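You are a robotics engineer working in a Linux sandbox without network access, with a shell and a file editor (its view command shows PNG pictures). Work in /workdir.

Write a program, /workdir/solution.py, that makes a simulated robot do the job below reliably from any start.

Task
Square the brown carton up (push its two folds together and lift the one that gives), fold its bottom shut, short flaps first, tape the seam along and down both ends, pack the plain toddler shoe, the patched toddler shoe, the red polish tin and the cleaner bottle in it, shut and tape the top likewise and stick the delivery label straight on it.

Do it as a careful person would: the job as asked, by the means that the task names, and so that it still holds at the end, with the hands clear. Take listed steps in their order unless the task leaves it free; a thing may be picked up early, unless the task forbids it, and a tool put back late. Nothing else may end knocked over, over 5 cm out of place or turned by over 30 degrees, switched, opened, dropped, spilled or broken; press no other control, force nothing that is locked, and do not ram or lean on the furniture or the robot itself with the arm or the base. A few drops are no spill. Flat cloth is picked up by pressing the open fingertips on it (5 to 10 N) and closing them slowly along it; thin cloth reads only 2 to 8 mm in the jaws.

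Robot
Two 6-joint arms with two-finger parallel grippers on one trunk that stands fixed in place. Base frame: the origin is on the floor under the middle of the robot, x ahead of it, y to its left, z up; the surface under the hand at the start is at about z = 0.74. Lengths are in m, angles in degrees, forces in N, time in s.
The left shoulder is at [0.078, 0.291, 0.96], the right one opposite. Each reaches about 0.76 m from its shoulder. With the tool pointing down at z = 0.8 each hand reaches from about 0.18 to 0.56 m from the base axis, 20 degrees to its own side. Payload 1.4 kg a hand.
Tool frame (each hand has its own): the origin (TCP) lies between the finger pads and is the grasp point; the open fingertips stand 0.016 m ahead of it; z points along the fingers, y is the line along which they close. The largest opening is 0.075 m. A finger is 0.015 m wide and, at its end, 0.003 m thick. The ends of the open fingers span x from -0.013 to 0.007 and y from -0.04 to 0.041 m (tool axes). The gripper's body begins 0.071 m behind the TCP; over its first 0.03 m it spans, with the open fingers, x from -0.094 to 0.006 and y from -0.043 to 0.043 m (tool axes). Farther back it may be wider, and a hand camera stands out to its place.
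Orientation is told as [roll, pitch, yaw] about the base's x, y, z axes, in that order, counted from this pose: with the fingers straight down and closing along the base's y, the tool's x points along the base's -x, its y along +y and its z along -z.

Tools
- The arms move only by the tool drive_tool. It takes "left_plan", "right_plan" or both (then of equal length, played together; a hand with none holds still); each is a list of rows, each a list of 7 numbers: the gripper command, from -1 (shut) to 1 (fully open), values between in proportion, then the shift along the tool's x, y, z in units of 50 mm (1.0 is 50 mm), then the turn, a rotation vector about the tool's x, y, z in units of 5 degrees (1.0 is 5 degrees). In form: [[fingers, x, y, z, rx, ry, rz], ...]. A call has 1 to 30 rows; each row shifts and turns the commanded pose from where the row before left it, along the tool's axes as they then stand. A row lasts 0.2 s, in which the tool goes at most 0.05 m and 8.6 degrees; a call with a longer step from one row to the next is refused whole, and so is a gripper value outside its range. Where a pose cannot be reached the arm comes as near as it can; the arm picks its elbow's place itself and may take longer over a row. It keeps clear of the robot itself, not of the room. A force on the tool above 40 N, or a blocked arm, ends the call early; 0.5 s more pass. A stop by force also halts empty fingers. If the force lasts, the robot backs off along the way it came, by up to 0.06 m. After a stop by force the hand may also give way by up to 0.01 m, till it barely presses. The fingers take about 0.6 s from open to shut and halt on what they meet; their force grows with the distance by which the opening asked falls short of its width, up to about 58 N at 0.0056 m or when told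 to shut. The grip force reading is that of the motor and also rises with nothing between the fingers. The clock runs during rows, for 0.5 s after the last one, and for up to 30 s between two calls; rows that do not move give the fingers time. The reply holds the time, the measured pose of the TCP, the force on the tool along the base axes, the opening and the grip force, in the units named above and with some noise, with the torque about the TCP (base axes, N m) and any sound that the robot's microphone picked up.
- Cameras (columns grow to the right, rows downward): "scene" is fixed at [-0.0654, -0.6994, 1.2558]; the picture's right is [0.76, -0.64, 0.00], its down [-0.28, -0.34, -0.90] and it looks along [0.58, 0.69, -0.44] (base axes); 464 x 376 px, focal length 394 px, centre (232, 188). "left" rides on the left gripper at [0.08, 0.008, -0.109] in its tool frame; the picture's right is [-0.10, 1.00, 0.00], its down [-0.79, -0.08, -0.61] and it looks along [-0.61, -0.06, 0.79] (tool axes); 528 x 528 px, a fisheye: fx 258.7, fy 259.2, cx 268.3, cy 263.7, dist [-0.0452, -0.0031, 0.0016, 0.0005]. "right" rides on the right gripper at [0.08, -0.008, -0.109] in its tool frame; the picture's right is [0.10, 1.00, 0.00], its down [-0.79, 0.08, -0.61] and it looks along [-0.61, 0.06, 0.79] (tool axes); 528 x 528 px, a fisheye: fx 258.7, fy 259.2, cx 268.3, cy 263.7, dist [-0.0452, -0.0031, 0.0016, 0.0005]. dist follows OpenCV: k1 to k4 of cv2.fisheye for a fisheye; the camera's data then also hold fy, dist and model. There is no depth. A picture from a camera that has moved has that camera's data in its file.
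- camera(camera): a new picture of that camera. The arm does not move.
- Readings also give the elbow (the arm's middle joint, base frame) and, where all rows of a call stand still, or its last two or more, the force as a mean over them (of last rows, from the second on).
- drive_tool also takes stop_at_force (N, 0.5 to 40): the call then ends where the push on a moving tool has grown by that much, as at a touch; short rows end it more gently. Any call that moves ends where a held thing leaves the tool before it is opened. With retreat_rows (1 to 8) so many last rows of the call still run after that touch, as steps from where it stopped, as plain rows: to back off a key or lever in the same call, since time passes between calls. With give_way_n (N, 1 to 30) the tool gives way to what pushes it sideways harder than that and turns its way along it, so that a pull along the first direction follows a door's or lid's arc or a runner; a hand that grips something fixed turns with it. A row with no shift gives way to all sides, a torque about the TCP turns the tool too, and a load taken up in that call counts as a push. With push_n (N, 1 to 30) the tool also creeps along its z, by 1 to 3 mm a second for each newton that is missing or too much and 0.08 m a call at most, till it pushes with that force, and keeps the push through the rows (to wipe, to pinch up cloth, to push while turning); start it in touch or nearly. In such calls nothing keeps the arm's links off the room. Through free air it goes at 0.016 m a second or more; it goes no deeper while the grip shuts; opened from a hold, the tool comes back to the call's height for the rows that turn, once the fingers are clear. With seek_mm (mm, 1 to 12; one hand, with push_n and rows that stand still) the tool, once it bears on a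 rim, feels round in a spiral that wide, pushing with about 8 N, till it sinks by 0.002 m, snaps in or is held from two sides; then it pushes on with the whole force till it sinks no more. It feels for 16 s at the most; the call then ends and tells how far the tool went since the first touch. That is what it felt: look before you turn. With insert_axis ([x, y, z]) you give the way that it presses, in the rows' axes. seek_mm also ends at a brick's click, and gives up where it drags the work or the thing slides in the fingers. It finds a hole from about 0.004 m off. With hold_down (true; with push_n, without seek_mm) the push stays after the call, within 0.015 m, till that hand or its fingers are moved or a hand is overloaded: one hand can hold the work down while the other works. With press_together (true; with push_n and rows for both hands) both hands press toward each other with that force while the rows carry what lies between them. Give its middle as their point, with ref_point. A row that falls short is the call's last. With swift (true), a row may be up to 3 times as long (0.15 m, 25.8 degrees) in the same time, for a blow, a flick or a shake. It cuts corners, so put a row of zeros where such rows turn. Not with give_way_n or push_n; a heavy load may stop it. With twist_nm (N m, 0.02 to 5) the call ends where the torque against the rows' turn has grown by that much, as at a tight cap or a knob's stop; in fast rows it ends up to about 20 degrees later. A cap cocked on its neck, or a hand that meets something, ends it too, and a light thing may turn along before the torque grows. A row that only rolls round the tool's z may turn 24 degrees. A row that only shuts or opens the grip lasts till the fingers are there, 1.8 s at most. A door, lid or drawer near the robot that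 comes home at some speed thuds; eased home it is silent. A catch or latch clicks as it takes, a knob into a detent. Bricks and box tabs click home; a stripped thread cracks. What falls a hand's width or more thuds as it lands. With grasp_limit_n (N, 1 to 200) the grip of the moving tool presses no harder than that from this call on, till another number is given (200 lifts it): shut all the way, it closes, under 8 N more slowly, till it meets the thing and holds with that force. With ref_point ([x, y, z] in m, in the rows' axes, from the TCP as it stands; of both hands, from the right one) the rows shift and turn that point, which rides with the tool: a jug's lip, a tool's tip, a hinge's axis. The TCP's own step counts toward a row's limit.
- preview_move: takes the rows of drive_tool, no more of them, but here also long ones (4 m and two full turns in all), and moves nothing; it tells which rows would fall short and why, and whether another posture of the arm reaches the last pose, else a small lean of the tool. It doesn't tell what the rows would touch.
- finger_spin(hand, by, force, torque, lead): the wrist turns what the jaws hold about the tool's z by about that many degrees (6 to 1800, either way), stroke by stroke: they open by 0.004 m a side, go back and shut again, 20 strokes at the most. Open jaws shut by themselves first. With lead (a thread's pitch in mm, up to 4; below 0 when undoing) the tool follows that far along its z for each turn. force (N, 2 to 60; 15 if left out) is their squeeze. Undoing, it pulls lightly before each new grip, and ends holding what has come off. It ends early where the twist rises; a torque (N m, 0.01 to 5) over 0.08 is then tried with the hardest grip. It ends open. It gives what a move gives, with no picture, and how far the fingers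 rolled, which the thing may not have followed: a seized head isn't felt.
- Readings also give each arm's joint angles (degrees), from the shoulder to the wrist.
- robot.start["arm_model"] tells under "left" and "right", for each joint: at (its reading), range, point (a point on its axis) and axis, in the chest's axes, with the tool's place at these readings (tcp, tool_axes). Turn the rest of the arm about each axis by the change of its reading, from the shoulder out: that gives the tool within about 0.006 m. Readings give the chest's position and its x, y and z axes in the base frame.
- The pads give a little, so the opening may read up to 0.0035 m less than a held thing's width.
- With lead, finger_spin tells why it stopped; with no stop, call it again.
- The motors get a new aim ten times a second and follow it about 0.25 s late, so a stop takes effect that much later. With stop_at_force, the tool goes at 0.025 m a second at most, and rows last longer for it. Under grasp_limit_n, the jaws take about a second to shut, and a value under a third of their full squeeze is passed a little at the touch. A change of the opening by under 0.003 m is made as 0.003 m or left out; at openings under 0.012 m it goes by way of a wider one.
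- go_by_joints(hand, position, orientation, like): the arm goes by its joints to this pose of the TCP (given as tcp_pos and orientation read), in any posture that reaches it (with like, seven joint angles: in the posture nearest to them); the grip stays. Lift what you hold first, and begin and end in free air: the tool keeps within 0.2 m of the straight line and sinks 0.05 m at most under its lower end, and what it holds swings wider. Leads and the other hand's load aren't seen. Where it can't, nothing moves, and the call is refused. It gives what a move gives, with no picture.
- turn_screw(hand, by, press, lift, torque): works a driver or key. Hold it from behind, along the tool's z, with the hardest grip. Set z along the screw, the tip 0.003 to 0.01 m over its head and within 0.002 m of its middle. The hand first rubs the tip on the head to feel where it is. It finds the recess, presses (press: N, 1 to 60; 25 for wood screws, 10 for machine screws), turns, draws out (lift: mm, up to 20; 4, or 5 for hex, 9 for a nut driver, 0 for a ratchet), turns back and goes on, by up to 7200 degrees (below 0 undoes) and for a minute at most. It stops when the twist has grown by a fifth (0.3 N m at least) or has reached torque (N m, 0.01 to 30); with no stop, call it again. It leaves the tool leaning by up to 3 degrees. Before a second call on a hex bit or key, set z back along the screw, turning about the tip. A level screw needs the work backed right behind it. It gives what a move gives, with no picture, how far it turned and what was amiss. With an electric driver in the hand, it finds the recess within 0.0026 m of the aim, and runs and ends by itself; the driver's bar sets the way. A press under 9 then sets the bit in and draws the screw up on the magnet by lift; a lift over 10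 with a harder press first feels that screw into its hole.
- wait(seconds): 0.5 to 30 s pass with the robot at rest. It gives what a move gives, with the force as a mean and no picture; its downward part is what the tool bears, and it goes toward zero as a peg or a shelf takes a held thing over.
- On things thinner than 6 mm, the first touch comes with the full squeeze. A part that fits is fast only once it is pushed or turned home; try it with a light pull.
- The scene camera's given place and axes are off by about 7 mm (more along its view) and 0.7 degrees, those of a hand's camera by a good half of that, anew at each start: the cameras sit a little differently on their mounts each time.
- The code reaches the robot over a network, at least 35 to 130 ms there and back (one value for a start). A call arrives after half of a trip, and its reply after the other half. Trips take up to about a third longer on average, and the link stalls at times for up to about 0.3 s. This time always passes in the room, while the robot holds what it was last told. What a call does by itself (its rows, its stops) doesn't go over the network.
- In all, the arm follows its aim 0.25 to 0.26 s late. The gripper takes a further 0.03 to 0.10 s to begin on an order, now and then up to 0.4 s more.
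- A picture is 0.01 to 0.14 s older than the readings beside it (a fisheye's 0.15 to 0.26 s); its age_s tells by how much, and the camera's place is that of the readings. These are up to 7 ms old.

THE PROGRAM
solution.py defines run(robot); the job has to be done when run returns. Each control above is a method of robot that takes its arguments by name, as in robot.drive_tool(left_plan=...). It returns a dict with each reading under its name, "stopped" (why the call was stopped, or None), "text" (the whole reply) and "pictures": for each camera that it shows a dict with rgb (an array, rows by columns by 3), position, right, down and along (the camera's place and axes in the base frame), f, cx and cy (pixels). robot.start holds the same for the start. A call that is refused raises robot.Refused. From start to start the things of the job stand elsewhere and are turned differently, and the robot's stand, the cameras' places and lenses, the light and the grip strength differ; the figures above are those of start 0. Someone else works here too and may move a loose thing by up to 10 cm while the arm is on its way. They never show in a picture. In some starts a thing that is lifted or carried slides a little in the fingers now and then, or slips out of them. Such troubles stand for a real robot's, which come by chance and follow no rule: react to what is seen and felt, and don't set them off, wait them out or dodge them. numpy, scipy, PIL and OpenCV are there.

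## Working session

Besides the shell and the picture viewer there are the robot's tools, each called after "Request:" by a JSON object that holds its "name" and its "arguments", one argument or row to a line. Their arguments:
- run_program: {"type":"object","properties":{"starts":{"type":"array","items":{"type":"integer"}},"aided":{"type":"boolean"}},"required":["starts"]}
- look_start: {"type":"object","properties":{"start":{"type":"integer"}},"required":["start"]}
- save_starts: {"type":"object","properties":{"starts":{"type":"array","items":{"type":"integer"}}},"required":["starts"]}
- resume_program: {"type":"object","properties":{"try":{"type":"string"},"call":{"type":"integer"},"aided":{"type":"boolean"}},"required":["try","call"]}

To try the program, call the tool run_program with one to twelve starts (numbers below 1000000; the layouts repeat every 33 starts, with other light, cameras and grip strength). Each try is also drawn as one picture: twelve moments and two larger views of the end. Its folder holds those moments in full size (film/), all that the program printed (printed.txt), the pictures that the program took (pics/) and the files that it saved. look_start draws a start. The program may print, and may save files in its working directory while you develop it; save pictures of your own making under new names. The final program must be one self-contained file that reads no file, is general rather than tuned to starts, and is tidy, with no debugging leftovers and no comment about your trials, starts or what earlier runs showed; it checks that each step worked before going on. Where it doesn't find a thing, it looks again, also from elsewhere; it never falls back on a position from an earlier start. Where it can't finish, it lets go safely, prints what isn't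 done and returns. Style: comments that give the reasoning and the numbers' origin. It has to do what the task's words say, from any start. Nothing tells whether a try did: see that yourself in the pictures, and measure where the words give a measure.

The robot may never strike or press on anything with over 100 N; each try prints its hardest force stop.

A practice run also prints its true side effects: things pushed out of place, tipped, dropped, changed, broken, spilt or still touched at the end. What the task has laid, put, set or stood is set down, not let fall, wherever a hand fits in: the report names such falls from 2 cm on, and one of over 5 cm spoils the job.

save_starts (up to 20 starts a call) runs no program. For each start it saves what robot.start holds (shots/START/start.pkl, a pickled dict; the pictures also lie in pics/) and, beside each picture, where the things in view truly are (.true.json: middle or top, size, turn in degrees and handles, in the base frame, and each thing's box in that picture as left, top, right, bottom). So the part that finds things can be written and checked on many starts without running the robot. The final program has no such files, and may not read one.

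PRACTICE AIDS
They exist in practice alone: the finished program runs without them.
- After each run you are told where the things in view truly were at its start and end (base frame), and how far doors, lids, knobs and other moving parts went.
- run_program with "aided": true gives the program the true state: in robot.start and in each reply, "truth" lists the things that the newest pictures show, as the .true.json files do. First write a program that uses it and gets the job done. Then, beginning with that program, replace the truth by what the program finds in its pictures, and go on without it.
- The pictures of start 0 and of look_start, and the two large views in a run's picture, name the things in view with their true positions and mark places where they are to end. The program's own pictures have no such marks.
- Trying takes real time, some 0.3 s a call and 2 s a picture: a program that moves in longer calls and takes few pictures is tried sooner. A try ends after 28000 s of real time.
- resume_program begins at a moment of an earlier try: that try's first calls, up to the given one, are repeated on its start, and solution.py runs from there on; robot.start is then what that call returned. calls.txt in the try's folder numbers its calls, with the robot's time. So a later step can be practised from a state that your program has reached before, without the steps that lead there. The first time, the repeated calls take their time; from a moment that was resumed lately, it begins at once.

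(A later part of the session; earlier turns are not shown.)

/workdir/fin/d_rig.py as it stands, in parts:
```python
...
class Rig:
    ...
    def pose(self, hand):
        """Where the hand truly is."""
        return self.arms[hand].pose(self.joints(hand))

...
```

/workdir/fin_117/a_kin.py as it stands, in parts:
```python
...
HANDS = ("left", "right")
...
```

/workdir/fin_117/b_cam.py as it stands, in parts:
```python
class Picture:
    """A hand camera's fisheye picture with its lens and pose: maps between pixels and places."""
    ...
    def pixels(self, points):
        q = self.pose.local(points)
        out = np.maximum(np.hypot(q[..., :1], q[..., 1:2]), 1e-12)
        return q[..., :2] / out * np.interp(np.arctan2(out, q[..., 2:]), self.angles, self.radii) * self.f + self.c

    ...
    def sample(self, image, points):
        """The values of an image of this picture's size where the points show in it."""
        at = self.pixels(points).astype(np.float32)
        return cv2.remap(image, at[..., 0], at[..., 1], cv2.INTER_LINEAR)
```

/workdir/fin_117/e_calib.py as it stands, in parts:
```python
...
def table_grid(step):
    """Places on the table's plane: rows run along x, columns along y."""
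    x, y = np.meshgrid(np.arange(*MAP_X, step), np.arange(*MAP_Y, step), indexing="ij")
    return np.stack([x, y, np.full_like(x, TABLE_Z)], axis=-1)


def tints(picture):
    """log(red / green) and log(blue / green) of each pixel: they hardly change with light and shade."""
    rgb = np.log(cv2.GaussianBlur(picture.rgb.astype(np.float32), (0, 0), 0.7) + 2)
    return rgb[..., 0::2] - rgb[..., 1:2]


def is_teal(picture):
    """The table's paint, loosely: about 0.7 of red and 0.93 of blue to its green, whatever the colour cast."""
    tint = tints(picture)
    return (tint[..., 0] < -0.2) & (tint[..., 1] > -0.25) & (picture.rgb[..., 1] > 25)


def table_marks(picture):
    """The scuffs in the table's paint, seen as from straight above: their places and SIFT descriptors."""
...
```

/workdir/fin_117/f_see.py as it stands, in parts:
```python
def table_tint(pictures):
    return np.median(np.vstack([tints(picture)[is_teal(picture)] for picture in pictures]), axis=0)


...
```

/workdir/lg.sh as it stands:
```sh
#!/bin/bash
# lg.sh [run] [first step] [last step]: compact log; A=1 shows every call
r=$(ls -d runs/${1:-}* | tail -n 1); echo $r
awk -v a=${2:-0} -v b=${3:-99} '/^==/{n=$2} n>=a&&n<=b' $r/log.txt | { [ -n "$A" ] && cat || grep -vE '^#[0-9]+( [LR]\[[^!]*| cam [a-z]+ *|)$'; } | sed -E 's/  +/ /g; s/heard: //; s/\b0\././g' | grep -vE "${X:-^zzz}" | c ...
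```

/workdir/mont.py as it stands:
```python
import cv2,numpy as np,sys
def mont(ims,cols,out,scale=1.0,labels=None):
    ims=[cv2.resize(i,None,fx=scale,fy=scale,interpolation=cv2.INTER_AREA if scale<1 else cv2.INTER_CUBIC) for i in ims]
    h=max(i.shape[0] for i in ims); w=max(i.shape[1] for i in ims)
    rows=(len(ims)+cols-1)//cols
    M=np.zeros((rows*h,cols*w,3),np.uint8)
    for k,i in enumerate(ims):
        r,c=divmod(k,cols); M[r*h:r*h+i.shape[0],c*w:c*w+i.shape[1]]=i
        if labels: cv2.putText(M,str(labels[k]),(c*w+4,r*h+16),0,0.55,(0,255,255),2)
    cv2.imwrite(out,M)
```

```bash
cd /workdir && cat > t_tint.py <<'E'
exec(open('off.py').read())
import json,os
from PIL import Image
def load(path):
    d=json.load(open(path[:-4]+'.json')); d['rgb']=np.array(Image.open(path).convert('RGB')); return d
def first_survey(run):
    fs=sorted(f for f in glob.glob(f'runs/{run}/pics/*.png') if 'scene' not in f and not os.path.basename(f).startswith('000'))
    return [(f.split('_')[-1][:-4],Picture(load(f))) for f in fs[:19]]
if __name__=='__main__':
  for run in sorted(glob.glob('runs/11[479]_start*')):
    run=run[5:]
    S=first_survey(run); line=run
    for h in HANDS:
        P=[p for hh,p in S if hh==h]
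        # table tint by geometry: the mode of tints over the table's plane
        g=table_grid(0.01); g=g[(g[:,0,0]>0.25)&(g[:,0,0]<0.65)][:,(g[0,:,1]>-0.6)&(g[0,:,1]<0.3)]
        T=[]
        for p in P:
            at=p.pixels(g); ok=(np.linalg.norm(at-p.c,axis=-1)<240)&(np.linalg.norm(g-p.pose.p,axis=-1)<0.55)
            T.append(p.sample(tints(p),g)[ok])
        T=np.vstack(T); H,e1,e2=np.histogram2d(T[:,0],T[:,1],bins=100,range=[[-1,1],[-1,1]]); H=ndimage.gaussian_filter(H,1.5)
        i,j=np.unravel_index(H.argmax(),H.shape)
        line+=f'  {h} mode {e1[i]+.01:.2f} {e2[j]+.01:.2f} old {table_tint(P)} share {np.mean([is_teal(p).mean() for p in P]):.2f} n {np.mean([len((table_marks(p) or [[]])[0]) for p in P]):.0f}'
    print(line,flush=True)
E
python3 t_tint.py; grep -h calibrate runs/11[479]_start*/log.txt | cut -c1-170 | head -50
```

```text
114_start33  left mode 0.15 -0.31 old [-0.372 -0.044] share 0.21 n 155  right mode 0.17 -0.33 old [-0.341 -0.064] share 0.17 n 126
114_start34  left mode -0.35 -0.05 old [-0.334 -0.059] share 0.20 n 145  right mode 0.13 -0.29 old [-0.387 -0.026] share 0.16 n 93
114_start35  left mode 0.21 -0.35 old [-0.326 -0.08 ] share 0.17 n 116  right mode 0.19 -0.33 old [-0.317 -0.048] share 0.17 n 276
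114_start37  left mode 0.25 -0.37 old [-0.276 -0.098] share 0.17 n 152  right mode 0.25 -0.37 old [-0.264 -0.086] share 0.17 n 197
114_start38  left mode -0.31 -0.07 old [-0.315 -0.07 ] share 0.21 n 328  right mode 0.21 -0.37 old [-0.305 -0.095] share 0.19 n 140
114_start39  left mode -0.37 -0.01 old [-0.358 -0.014] share 0.21 n 182  right mode 0.23 -0.33 old [-0.289 -0.053] share 0.17 n 108
114_start40  left mode -0.37 -0.01 old [-0.378 -0.021] share 0.22 n 231  right mode 0.15 -0.33 old [-0.369 -0.045] share 0.20 n 181
114_start41  left mode -0.31 -0.05 old [-0.319 -0.055] share 0.19 n 190  right mode 0.21 -0.35 old [-0.319 -0.072] share 0.14 n 136
114_start43  left mode -0.33 -0.09 old [-0.319 -0.091] share 0.21 n 136  right mode 0.19 -0.37 old [-0.311 -0.085] share 0.18 n 144
114_start44  left mode -0.33 -0.09 old [-0.327 -0.088] share 0.20 n 134  right mode 0.19 -0.35 old [-0.337 -0.066] share 0.16 n 143
114_start45  left mode -0.35 -0.03 old [-0.346 -0.035] share 0.19 n 302  right mode 0.23 -0.35 old [-0.289 -0.077] share 0.15 n 84
114_start46  left mode -0.29 -0.11 old [-0.304 -0.108] share 0.21 n 135  right mode 0.25 -0.39 old [-0.264 -0.111] share 0.16 n 101
117_start69  left mode 0.19 -0.33 old [-0.316 -0.068] share 0.19 n 158  right mode 0.21 -0.37 old [-0.3   -0.099] share 0.18 n 168
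117_start75  left mode -0.31 -0.03 old [-0.313 -0.037] share 0.18 n 121  right mode 0.19 -0.31 old [-0.316 -0.035] share 0.16 n 125
117_start80  left mode 0.19 -0.33 old [-0.318 -0.055] share 0.19 n 98  right mode 0.23 -0.35 old [-0.286 -0.069] share 0.15 n 161
117_start81  left mode 0.19 -0.29 old [-0.344 -0.013] share 0.16 n 122  right mode 0.13 -0.27 old [-0.388  0.005] share 0.13 n 126
117_start82  left mode 0.19 -0.33 old [-0.322 -0.07 ] share 0.17 n 116  right mode 0.21 -0.37 old [-0.29  -0.095] share 0.14 n 99
117_start83  left mode -0.33 -0.01 old [-0.342 -0.02 ] share 0.21 n 158  right mode 0.21 -0.29 old [-0.296 -0.035] share 0.16 n 183
117_start84  left mode 0.21 -0.35 old [-0.317 -0.076] share 0.21 n 213  right mode 0.19 -0.33 old [-0.328 -0.061] share 0.19 n 189
117_start85  left mode -0.33 -0.05 old [-0.333 -0.048] share 0.21 n 104  right mode 0.17 -0.29 old [-0.339 -0.013] share 0.19 n 177
117_start86  left mode -0.35 -0.07 old [-0.337 -0.072] share 0.19 n 192  right mode 0.19 -0.33 old [-0.338 -0.054] share 0.16 n 123
117_start87  left mode 0.21 -0.33 old [-0.331 -0.045] share 0.17 n 108  right mode 0.21 -0.33 old [-0.313 -0.045] share 0.13 n 82
117_start88  left mode -0.31 -0.07 old [-0.313 -0.072] share 0.22 n 163  right mode 0.17 -0.35 old [-0.352 -0.066] share 0.18 n 151
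117_start89  left mode -0.37 -0.03 old [-0.362 -0.025] share 0.22 n 158  right mode 0.23 -0.37 old [-0.301 -0.084] share 0.16 n 114
119_start102  left mode 0.19 -0.33 old [-0.317 -0.067] share 0.20 n 125  right mode 0.23 -0.37 old [-0.28  -0.092] share 0.17 n 277
119_start112  left mode -0.31 -0.07 old [-0.315 -0.069] share 0.21 n 148  right mode 0.33 -0.43 old [-0.223 -0.155] share 0.05 n 48
119_start118  left mode -0.31 -0.05 old [-0.305 -0.045] share 0.21 n 129  right mode 0.21 -0.33 old [-0.304 -0.042] share 0.18 n 120
119_start90  left mode -0.33 -0.09 old [-0.326 -0.09 ] share 0.21 n 138  right mode 0.23 -0.39 old [-0.298 -0.101] share 0.17 n 92
119_start91  left mode -0.35 0.01 old [-0.36   0.003] share 0.23 n 313  right mode 0.15 -0.27 old [-0.364  0.011] share 0.18 n 120
119_start92  left mode 0.21 -0.31 old [-0.334 -0.034] share 0.17 n 133  right mode 0.19 -0.31 old [-0.336 -0.027] share 0.15 n 130
119_start93  left mode 0.19 -0.33 old [-0.332 -0.057] share 0.17 n 126  right mode 0.17 -0.31 old [-0.333 -0.04 ] share 0.14 n 99
119_start94  left mode -0.33 -0.07 old [-0.338 -0.077] share 0.21 n 161  right mode 0.21 -0.35 old [-0.31  -0.064] share 0.15 n 102
119_start95  left mode -0.37 -0.03 old [-0.36  -0.026] share 0.22 n 157  right mode 0.19 -0.31 old [-0.331 -0.04 ] share 0.17 n 163
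119_start96  left mode 0.17 -0.31 old [-0.361 -0.031] share 0.15 n 107  right mode 0.17 -0.31 old [-0.333 -0.041] share 0.13 n 113
119_start97  left mode -0.35 -0.05 old [-0.347 -0.055] share 0.22 n 274  right mode 0.15 -0.31 old [-0.358 -0.028] share 0.20 n 220
119_start98  left mode -0.37 -0.03 old [-0.378 -0.037] share 0.23 n 255  right mode 0.17 -0.35 old [-0.333 -0.063] share 0.19 n 130
calibrate 1684 [255 188 230 251 191 173 172 293 205 150 206 124  99  97  64 126 282 123 139] miss 0.34 play 0.66 errors 0.78
calibrate 1284 [182 114 203 261 156 138 191 206 175 196 159  47  83  68  64  64 169  49  43] miss 0.39 play 0.55 errors 0.81
calibrate 1266 [165 219 176 174   0 158 168 161  23 138  95   0 149 125 130 161 192 119 179] miss 0.43 play 0.6 errors 0.83
calibrate 1237 [158 122 231 233 153 120 186 208 212 116 173  54  59  53  54  47 112 118  65] miss 0.39 play 0.63 errors 0.72
calibrate 1429 [213 137 249 244 180  69 167 221 251 118 180 101  85  73  84  95 197  98  96] miss 0.39 play 0.67 errors 1.1
calibrate 1705 [225 219 223 245 126 234 198 254 186 173 160   0 126 153 154 145 287 124 178] miss 0.38 play 0.58 errors 0.65
calibrate 1227 [138 185 192 210 148  71 118 154 151 119  80 144  78  66  96 109 191 116  88] miss 0.4 play 0.78 errors 0.81
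calibrate 1459 [194 198 213 240 198  91 161 247 157 169 180 106  46 104  77  62 264  88 123] miss 0.44 play 0.64 errors 0.71
calibrate 1578 [221 153 239 272 181 143 205 236 256 214 196  78  89  82  88  95 243 101  64] miss 0.38 play 0.63 errors 1.25
calibrate 1274 [233 138 220 266 144 177 171 270 141 154 178  40  27  34  44  17 201  33  60] miss 0.41 play 0.68 errors 1.32
calibrate 715 [109  20 145 155  37   0 138 157  10 145 137   0  52  69  71  49  52  27  57] miss 0.48 play 0.53 errors 0.89
calibrate 1143 [193 198 190 226 110 117 178 188  81 159 115  51  91  38  79  76  88  40  68] miss 0.36 play 0.58 errors 0.83
calibrate 1892 [123 252 266 278 195 216 128 275 231 195 176 154 148  98 162 173 325 207 182] miss 0.35 play 0.62 errors 0.65
calibrate 1075 [ 78  70 158 188  93  88 134 194 148 117 127  41  94 100  96  90 163  84  87] miss 0.4 play 0.64 errors 0.94
calibrate 878 [ 78   8 152 177 159   0  91 167 165  92 169  85  46  58  51  29 100 114  15] miss 0.36 play 0.53 errors 0.81
calibrate 1129 [159  77 247 214 205   0 141 192 200 139 209 101  37  51  45  31 162  40   8] miss 0.37 play 0.61 errors 0.91
calibrate 1040 [148  34 120 169  96  23 112 142 144 107 168  87  90 109 106  72 185  89  79] miss 0.35 play 0.62 errors 0.79
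calibrate 1673 [144 180 210 248 155 235 158 216 190 215 194  39 131 152 173 131 254 142 179] miss 0.38 play 0.7 errors 0.85
calibrate 1392 [178 120 221 225 173  57 125 232 173 154 171  82  93  89 122 118 176 146 129] miss 0.41 play 0.65 errors 0.8
calibrate 1063 [134 145 161 148 101  58 122 138 121 119 117  57  87  91  99 109 142  72 105] miss 0.38 play 0.58 errors 0.8
calibrate 1324 [178 160 195 195 149 135 152 246 144 147 144  44  65  76  93 104 236  83 102] miss 0.42 play 0.69 errors 1.07
calibrate 1138 [193 127 187 178 159  66 159 207  92 155 159  27  33  95  66  46 169  64  94] miss 0.37 play 0.64 errors 0.65
calibrate 1745 [243 227 288 269 213 175 195 257 253 197 204 138  99  65  87 101 308  60 111] miss 0.38 play 0.73 errors 0.89
calibrate 1341 [223 176 221 239 116 186 174 208 161 171 131  79  64  59  53  90 166  94  71] miss 0.35 play 0.65 errors 1.06
calibrate 1742 [212 219 242 278 194 199 112 253 235 189 168  89 121  91 102 171 302 170 137] miss 0.4 play 0.72 errors 0.61
TROUBLE  too few marks on the table to calibrate by | calibrate < survey
TROUBLE  too few marks on the table to calibrate by | calibrate < survey
TROUBLE  too few marks on the table to calibrate by | calibrate < survey
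TROUBLE  too few marks on the table to calibrate by | calibrate < survey
TROUBLE  too few marks on the table to calibrate by | calibrate < survey
TROUBLE  too few marks on the table to calibrate by | calibrate < survey
calibrate 1274 [158 132 201 225 142 115 137 190 158 136 131  64  85 104 109  95 158 110  98] miss 0.36 play 0.65 errors 0.7
calibrate 1373 [185  99 243 270 199 157 192 222 251 142 175 119  38  49  46  33 225 101   0] miss 0.36 play 0.56 errors 0.88
calibrate 1012 [185 161 204 199  76  34 142 208 145 144 151   0  72  50  76  63  69  10  35] miss 0.45 play 0.54 errors 0.67
calibrate 1193 [204  87 213 207 222  51 191 221 178 146 174  60  54  76  62  57  96  66  21] miss 0.34 play 0.56 errors 0.73
calibrate 1280 [204 104 219 220 255  42 188 225 203 161 221  86  49  67  60  50 134  72   0] miss 0.34 play 0.48 errors 0.8
calibrate 1447 [235 176 205 235 171 144 176 249 236 164 175 102  43  51  45  64 216 109  98] miss 0.35 play 0.67 errors 0.78
calibrate 1794 [ 74 262 216 229 136 222 141 236 222 158 175  94 168 168 178 184 298 229 198] miss 0.35 play 0.74 errors 0.77
calibrate 940 [ 39 102 162 171 113   0  94 145 136 113 177  47  56 108  68 100 145  61  43] miss 0.32 play 0.62 errors 0.68
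calibrate 1366 [207 213 173 223 181  46 137 206 187 147 112 106 103  64 112 109 186 121  99] miss 0.44 play 0.62 errors 0.91
calibrate 1731 [275 225 248 233 172 233 180 239 214 156 167  51 144  91 113 184 272 103 162] miss 0.41 play 0.6 errors 0.52
```

```bash
cd /workdir && cat ed.py && grep -n "is_teal\|table_tint\|tints(" fin/*.py dev/*.py
```

```text
def sub(f,a,b,n=1):
    f=f if '/' in f else __import__('glob').glob('/workdir/fin/'+f+'_*.py')[0]
    s=open(f).read(); assert s.count(a)>=1,(f,a); assert n==0 or s.count(a)==1,('many',f,a); open(f,'w').write(s.replace(a,b))
def cut(f,a,b,new):
    """replace from the start of a up to (not including) b"""
    f=f if '/' in f else __import__('glob').glob('/workdir/fin/'+f+'_*.py')[0]
    s=open(f).read(); assert s.count(a)==1,(f,a,s.count(a)); i=s.index(a); j=s.index(b,i+1) if b else len(s); open(f,'w').write(s[:i]+new+s[j:])
fin/e_calib.py:12:def tints(picture):
fin/e_calib.py:18:def is_teal(picture):
fin/e_calib.py:20:    tint = tints(picture)
fin/e_calib.py:27:    paint = picture.sample(is_teal(picture).astype(np.uint8), grid)
fin/e_calib.py:30:    scuffs = np.clip((picture.sample(tints(picture)[..., 0], grid) + 0.8) * 200, 0, 255).astype(np.uint8)
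fin/f_see.py:3:def table_tint(pictures):
fin/f_see.py:4:    return np.median(np.vstack([tints(picture)[is_teal(picture)] for picture in pictures]), axis=0)
fin/f_see.py:13:    u, v = np.moveaxis(tints(picture) - table, -1, 0)
fin/g_scene.py:76:        self.tint = {h: table_tint([picture for hand, _, picture in shots if hand == h]) for h in HANDS}
```

```bash
cd /workdir && ./lg.sh 119_start96 4 6 | cut -c1-200 | tail -70
```

```text
runs/119_start96
== 4 square the carton up call 102 t169 cpu23
 best reach the left fold 0 1
 best back the left fold 52 2
 table left -.0025
 table right -.002
 edge .196 .0111
 carton .430 -.110 88 shear 2 q1.01
== 5 stand it bottom up call 131 t249 cpu24
 best stand the carton up -8 1.57
#133 R[186,47,1063] F[3,-3,-1] o51 e[-75,142,125] !right hand out of reach, approached as far as the arm can: row 13 (row 13: the arm would meet the robot's body; short by .005 m and 1.0 deg
TROUBLE a move was stopped: a row fell short | _play < move < travel < stand_up
#139 R[186,48,1062] F[-1,4,0] o62 e[17,5,-24] !right hand out of reach, approached as far as the arm can: row 1 (row 1: the arm would meet the robot's body; short by .009 m and .0 degrees)
== 5 stand it bottom up call 139 t260 cpu26
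 best stand the carton up -8 1.57
 carton .506 -.159 108 shear -1 q0.97
== 6 fold the short bottom flaps call 156 t288 cpu27
 best reach the short flaps 30 1.14
 best reach the short flaps 10 1.49
TROUBLE the short flaps jam | fold_short
 carton .506 -.179 106 shear -1 q0.90
== 6 fold the short bottom flaps call 183 t330 cpu27
 best reach the short flaps 30 .74
 best reach the short flaps 10 1.44
TROUBLE the short flaps jam | fold_short
 carton .490 -.252 97 shear -1 q0.87
== 6 fold the short bottom flaps call 209 t372 cpu28
TROUBLE no way is found to reach the short flaps | best < fold_short
 carton .490 -.255 97 shear -1 q0.91
== 6 fold the short bottom flaps call 222 t384 cpu28
TROUBLE no way is found to reach the short flaps | best < fold_short
 carton .490 -.255 97 shear -1 q0.93
== 6 fold the short bottom flaps call 235 t396 cpu29
TROUBLE no way is found to reach the short flaps | best < fold_short
 carton .490 -.254 98 shear -1 q0.92
== 6 fold the short bottom flaps call 248 t408 cpu29
TROUBLE no way is found to reach the short flaps | best < fold_short
 carton .490 -.253 97 shear -1 q0.92
```

```bash
cd /workdir && cat fin/d_rig.py
```

```text
def give_under(hand, q, point, force):
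    """Degrees by which each joint yields to a force on a point (tool frame) of the hand."""
    if not force.any():
        return np.zeros(6)
    here = tool_pose(hand, q).at(point)
    levers = [(tool_pose(hand, q + 0.01 * step).at(point) - here) / math.radians(0.01) for step in np.eye(6)]
    return np.degrees(np.array(levers) @ force / JOINT_STIFFNESS)


def find_way(start, end, free):
    """Joint postures from start to end with free straight legs between them: two random trees, then short cuts."""
    if free(start, end):
        return [start, end]
    chance = np.random.default_rng(0)
    trees = [[[start]], [[end]]]  # each branch is the way from its root
    for turn in range(600):
        mine, theirs = trees[turn % 2], trees[1 - turn % 2]
        shares = chance.dirichlet((1, 1, 1))
        aim = shares @ [start, end, RAISED] + chance.normal(size=6) * (5 + turn / 15)
        aim = np.clip(aim, JOINT_LO + vec(6, 6, 30, 6, 6, 6), JOINT_HI - 6)
        branch = min(mine, key=lambda way: np.abs((way[-1] - aim) * SWEEP).sum())
        aim = branch[-1] + (aim - branch[-1]) * chance.uniform(0.2, 1)
        if not free(branch[-1], aim):
            continue
        mine.append(branch + [aim])
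        for facing in sorted(theirs, key=lambda way: np.abs((way[-1] - aim) * SWEEP).sum())[:2]:
            if free(aim, facing[-1]):
                way = (mine[-1] + facing[::-1])[::-1 if turn % 2 else 1]
                short = [0]
                while short[-1] < len(way) - 1:
                    short.append(next(i for i in range(len(way) - 1, short[-1], -1)
                                      if i == short[-1] + 1 or free(way[short[-1]], way[i])))
                return [way[i] for i in short]
    return None


OTHER = {"left": "right", "right": "left"}
SWEEP = np.radians(vec(0.55, 0.55, 0.45, 0.28, 0.2, 0.12))  # m that the hand goes, at most, for a degree of each joint
RAISED = vec(0, 0, 60, 60, 90, 0)  # a posture with the hand high over the table
JOINT_STIFFNESS = vec(300, 1000, 1000, 13, 16, 11)  # N m / rad: torque readings over the joints' lag
PARKED = {"left": tool_pose("left", vec(0, -10, 75, 70, 90, 0)),  # out of the other hand's way and of its pictures
          "right": tool_pose("right", vec(-10, -10, 75, 70, 90, 0))}
# A fingertip's middle and its corners: at the foot of the ramp, and at the end of the straight edge.
FINGERTIP, RAMP_END, EDGE_END = vec(-0.004, 0, 0.016), vec(-0.008, 0, 0.016), vec(0.001, 0, 0.016)

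# What a hand holds, in the tool frame: its shape, its weight in N and middle, and the point that it pushes with.
Load = collections.namedtuple("Load", "balls weight middle point", defaults=(np.zeros((0, 4)), 0.0, FINGERTIP, FINGERTIP))
NO_LOAD = Load()


class Rig:
    """Moves the hands through true poses: the arms' errors and their give are taken out on the way."""

    def __init__(self, robot):
        self.robot, self.reply = robot, robot.start
        self.aim = {h: self.read_pose(h) for h in HANDS}  # what the controller was last told, as it reads it
        self.arms = {h: Arm(h, self.aim[h].inverse() @ Picture(robot.start["pictures"][h]).pose) for h in HANDS}
        self.goal = {h: self.pose(h) for h in HANDS}
        self.adrift = {h: False for h in HANDS}
        self.trim = {h: np.zeros(6) for h in HANDS}
        self.grip = {h: 1.0 for h in HANDS}
        self.load = {h: NO_LOAD for h in HANDS}
        self.heard = []
        self.blocks = {"table": (Pose((0.5, 0, TABLE_Z - 0.1)), vec(2, 2, 0.1)),  # what travel keeps clear of
                       "stand": (Pose((-0.04, 0, 0.765)), vec(0.203, 0.465, 0.1)),  # as preview_move tells it
                       **{h + " shoulder": (Pose(arm_base(h)), vec(0.06, 0.06, 0.07)) for h in HANDS}}

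    def read_pose(self, hand):
        return Pose(self.reply[hand + "_tcp_pos"], from_rpy(self.reply[hand + "_orientation"]))

    def joints(self, hand):
        """The joint readings; the pose reading has more digits, so it is used where it can be."""
        q = joints_for(hand, self.read_pose(hand))
        return np.delete(self.reply[hand + "_joint angles"], 2) if q is None else q

    def pose(self, hand):
        """Where the hand truly is."""
        return self.arms[hand].pose(self.joints(hand))

    def opening(self, hand):
        return self.reply[hand + "_opening"]

    def wait(self, seconds):
        self.reply = self.robot.wait(seconds=seconds)

    def picture(self, hand):
        self.wait(0.5)  # a picture is up to 0.26 s old, and the hand has to be at rest by then
        picture = Picture(self.robot.camera(camera=hand)["pictures"][hand])
        picture.pose = self.pose(hand) @ self.arms[hand].mount
        return picture

    def _command(self, hand, goal):
        q, load = self.arms[hand].readings(goal), self.load[hand]
        if q is not None:
            q = q + self.trim[hand] + give_under(hand, q, load.middle, load.weight * UP) + give_under(hand, q, load.point, goal.push)
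        if q is None or max(np.max(JOINT_LO - q), np.max(q - JOINT_HI)) > 8:
            raise Trouble(f"the {hand} hand cannot reach {np.round(goal.p, 3)}")
        # A few degrees beyond a wrist stop: keep the TCP's place and give up that much of the turn.
        place, low, high = tool_pose(hand, q).p, JOINT_LO + 0.3, JOINT_HI - 0.3
        for _ in range(6):
            if np.all((low <= q) & (q <= high)):
                break
            near = joints_for(hand, Pose(place, tool_pose(hand, np.clip(q, low, high)).r))
            q = q if near is None else near
        return tool_pose(hand, np.clip(q, low, high))

    def move(self, speed=0.15, spin=35.0, rest=0, **named):
        """Drives one hand or both through lists of poses, in step; other names go to drive_tool."""
        paths = {h: named.pop(h) for h in HANDS if h in named}
        paths = {h: [self.goal[h]] + ([p] if isinstance(p, Pose) else list(p)) for h, p in paths.items()}
        legs = max(len(p) for p in paths.values()) - 1
        for path in paths.values():
            path += [path[-1]] * (legs + 1 - len(path))
        seconds = [max(max(np.linalg.norm(p[i + 1].p - p[i].p) / speed,
                           np.linalg.norm(turn_between(p[i].r, p[i + 1].r)) / spin,
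                           np.linalg.norm(p[i + 1].push - p[i].push) / 10.0) for p in paths.values()) + 1e-6
                   for i in range(legs)]
        clock = np.concatenate([[0], np.cumsum(seconds)])
        places = np.interp(np.linspace(0, clock[-1], int(clock[-1] / 0.2) + 2)[1:], clock, np.arange(legs + 1))
        legs_at = np.minimum(places.astype(int), legs - 1)
        aims = {h: [self._command(h, path[i].toward(path[i + 1], s - i)) for i, s in zip(legs_at, places)]
                for h, path in paths.items()}
        for h, path in paths.items():
            aims[h] += [aims[h][-1]] * rest
            self.goal[h] = path[-1]
        self._play(aims, named)

    def _play(self, aims, options):
        """Sends the aims as rows. Any stop is trouble."""
        rows = {h: [] for h in aims}
        for i in range(len(next(iter(aims.values())))):
            # A row may go 50 mm and 8.6 degrees; longer ones are split, for both hands alike.
            pairs = {h: (steps[i - 1] if i else self.aim[h], steps[i]) for h, steps in aims.items()}
            parts = 1 + int(max(max(np.linalg.norm(b.p - a.p) / 0.049, np.linalg.norm(turn_between(a.r, b.r)) / 8.4)
                                for a, b in pairs.values()))
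            for h, (a, b) in pairs.items():
                rows[h] += [a.toward(b, (k + 1) / parts) for k in range(parts)]
        for first in range(0, len(next(iter(rows.values()))), 30):
            plans = {}
            for h, steps in rows.items():
                plans[h + "_plan"] = []
                for step in steps[first:first + 30]:
                    was = self.aim[h]
                    plans[h + "_plan"].append([self.grip[h], *(was.local(step.p) / 0.05).tolist(),
                                               *(turn_between(was.r, step.r) / 5).tolist()])
                    self.aim[h] = step
            self.reply = self.robot.drive_tool(**plans, **options)
            self.heard += re.findall(r"\b(rip|snap|thud)\b", self.reply["text"])
            why = self.reply["stopped"] or ("a row fell short" if "short" in self.reply["text"] else None)
            if why:
                # The controller has taken about the places that both hands got to as their new aims.
                self.aim = {h: self.read_pose(h) for h in HANDS}
                self.goal = {h: self.pose(h) for h in HANDS}
                self.adrift = {h: True for h in HANDS}
                if "robot's body" in self.reply["text"]:
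                    self.blocks["stand"][1][:] += 0.01
                raise Trouble(f"a move was stopped: {why}")

    def balls(self, hand, pose=None, opening=None):
        opening = (self.grip[hand] + 1) * 0.0375 if opening is None else opening
        return balls_at(hand, joints_for(hand, pose or self.goal[hand]), opening, self.load[hand].balls)

    def room(self, balls, *but):
        """The least gap between the balls and the known things, but for those whose names begin so."""
        return min(gap_to_block(balls, *block) for name, block in self.blocks.items() if not name.startswith(but))

    def ease(self, hand, poses, opening, *but):
        """1 where the empty hand has 12 degrees to its joint stops and 15 mm of room in all these poses; 0 for none."""
        ease = min(1, margin(hand, *poses) / 12)
        for pose in poses:
            if ease > 0:  # the arm's own errors may take up that margin; 4 degrees beyond a stop are borne
                ease = min(ease, (joint_margin(self.arms[hand].readings(pose)) + 4) / 12)
            if ease > 0:
                balls = hand_balls(hand, pose, opening)
                ease = min(ease, self.room(balls, "table", *but) / 0.015, gap_to_block(balls, *self.blocks["table"]) / 0.002)
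        return ease

    def travel(self, hand, goal, speed=0.21):
        """Free travel by the joints, round the known things and the other arm."""
        self.anchor(hand)
        other, opening = self.balls(OTHER[hand]), (self.grip[hand] + 1) * 0.0375

        def gaps(q):
            balls = balls_at(hand, q, opening, self.load[hand].balls)
            return balls[0, :3], vec(gap_between(balls, other), *(gap_to_block(balls, *b) for b in self.blocks.values()))

        def clear(q):
            # Near either end less room will do, but it has to grow with the distance from there.
            tip, have = gaps(q)
            need = [gap - 0.003 + 0.3 * np.linalg.norm(tip - place) for place, gap in at_ends]
            return np.all(have >= np.minimum(room, np.min(need, axis=0)))

        def free(a, b):
            shares = np.linspace(0, 1, 2 + int(np.abs((b - a) * SWEEP).sum() / 0.02))[1:]
            return all(clear(a + (b - a) * k) for k in shares[np.argsort(abs(shares - 0.5))])

        self.trim[hand] = np.zeros(6)
        ends = [joints_for(hand, pose) for pose in (self.goal[hand], goal)]
        if ends[0] is None or ends[1] is None:
            raise Trouble(f"the {hand} hand cannot reach {np.round(goal.p, 3)}")
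        at_ends = [gaps(q) for q in ends]
        for room in (0.03, 0.018):
            way = find_way(*ends, free)
            if way:
                break
        else:
            raise Trouble(f"the {hand} hand finds no free way to {np.round(goal.p, 3)}")
        poses = [tool_pose(hand, a + (b - a) * k) for a, b in zip(way, way[1:])
                 for k in np.linspace(0, 1, 2 + int(np.abs(b - a).max() / 5))[1:]]
        self.move(speed=speed, spin=speed * 180, **{hand: poses})

    def approach(self, left, right):
        """Brings both hands in, one after the other."""
        self.park("left")
        self.travel("right", right)
        self.travel("left", left)

    def park(self, *hands):
        for h in hands:
            if np.linalg.norm(self.goal[h].p - PARKED[h].p) > 0.01:
                self.travel(h, PARKED[h])

    def anchor(self, hand):
        """In free air, after a stop: make the controller's aim known again, for rows only tell steps from it."""
        if self.adrift[hand]:
            read = self.read_pose(hand)
            self.reply = self.robot.go_by_joints(hand=hand, position=read.p.tolist(), orientation=to_rpy(read.r).tolist())
            self.aim[hand], self.goal[hand], self.adrift[hand] = read, self.pose(hand), False

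    def settle(self, *hands):
        """In free air: lead the joints by what friction and sag have left them short of the goal."""
        for h in hands:
            miss = self.arms[h].readings(self.goal[h]) - self.joints(h)
            self.trim[h] = np.clip(self.trim[h] + 0.8 * miss, -4, 4)
        self.move(**{h: self.goal[h] for h in hands})

    def fingers(self, rows=3, force=200, **openings):
        """Sets the openings (in m; 0 shuts) of one hand or both, and the most that they squeeze with."""
        for h, opening in openings.items():
            self.grip[h] = float(np.clip(opening / 0.0375 - 1, -1, 1))
        self._play({h: [self.aim[h]] * rows for h in openings}, {"grasp_limit_n": force})
```

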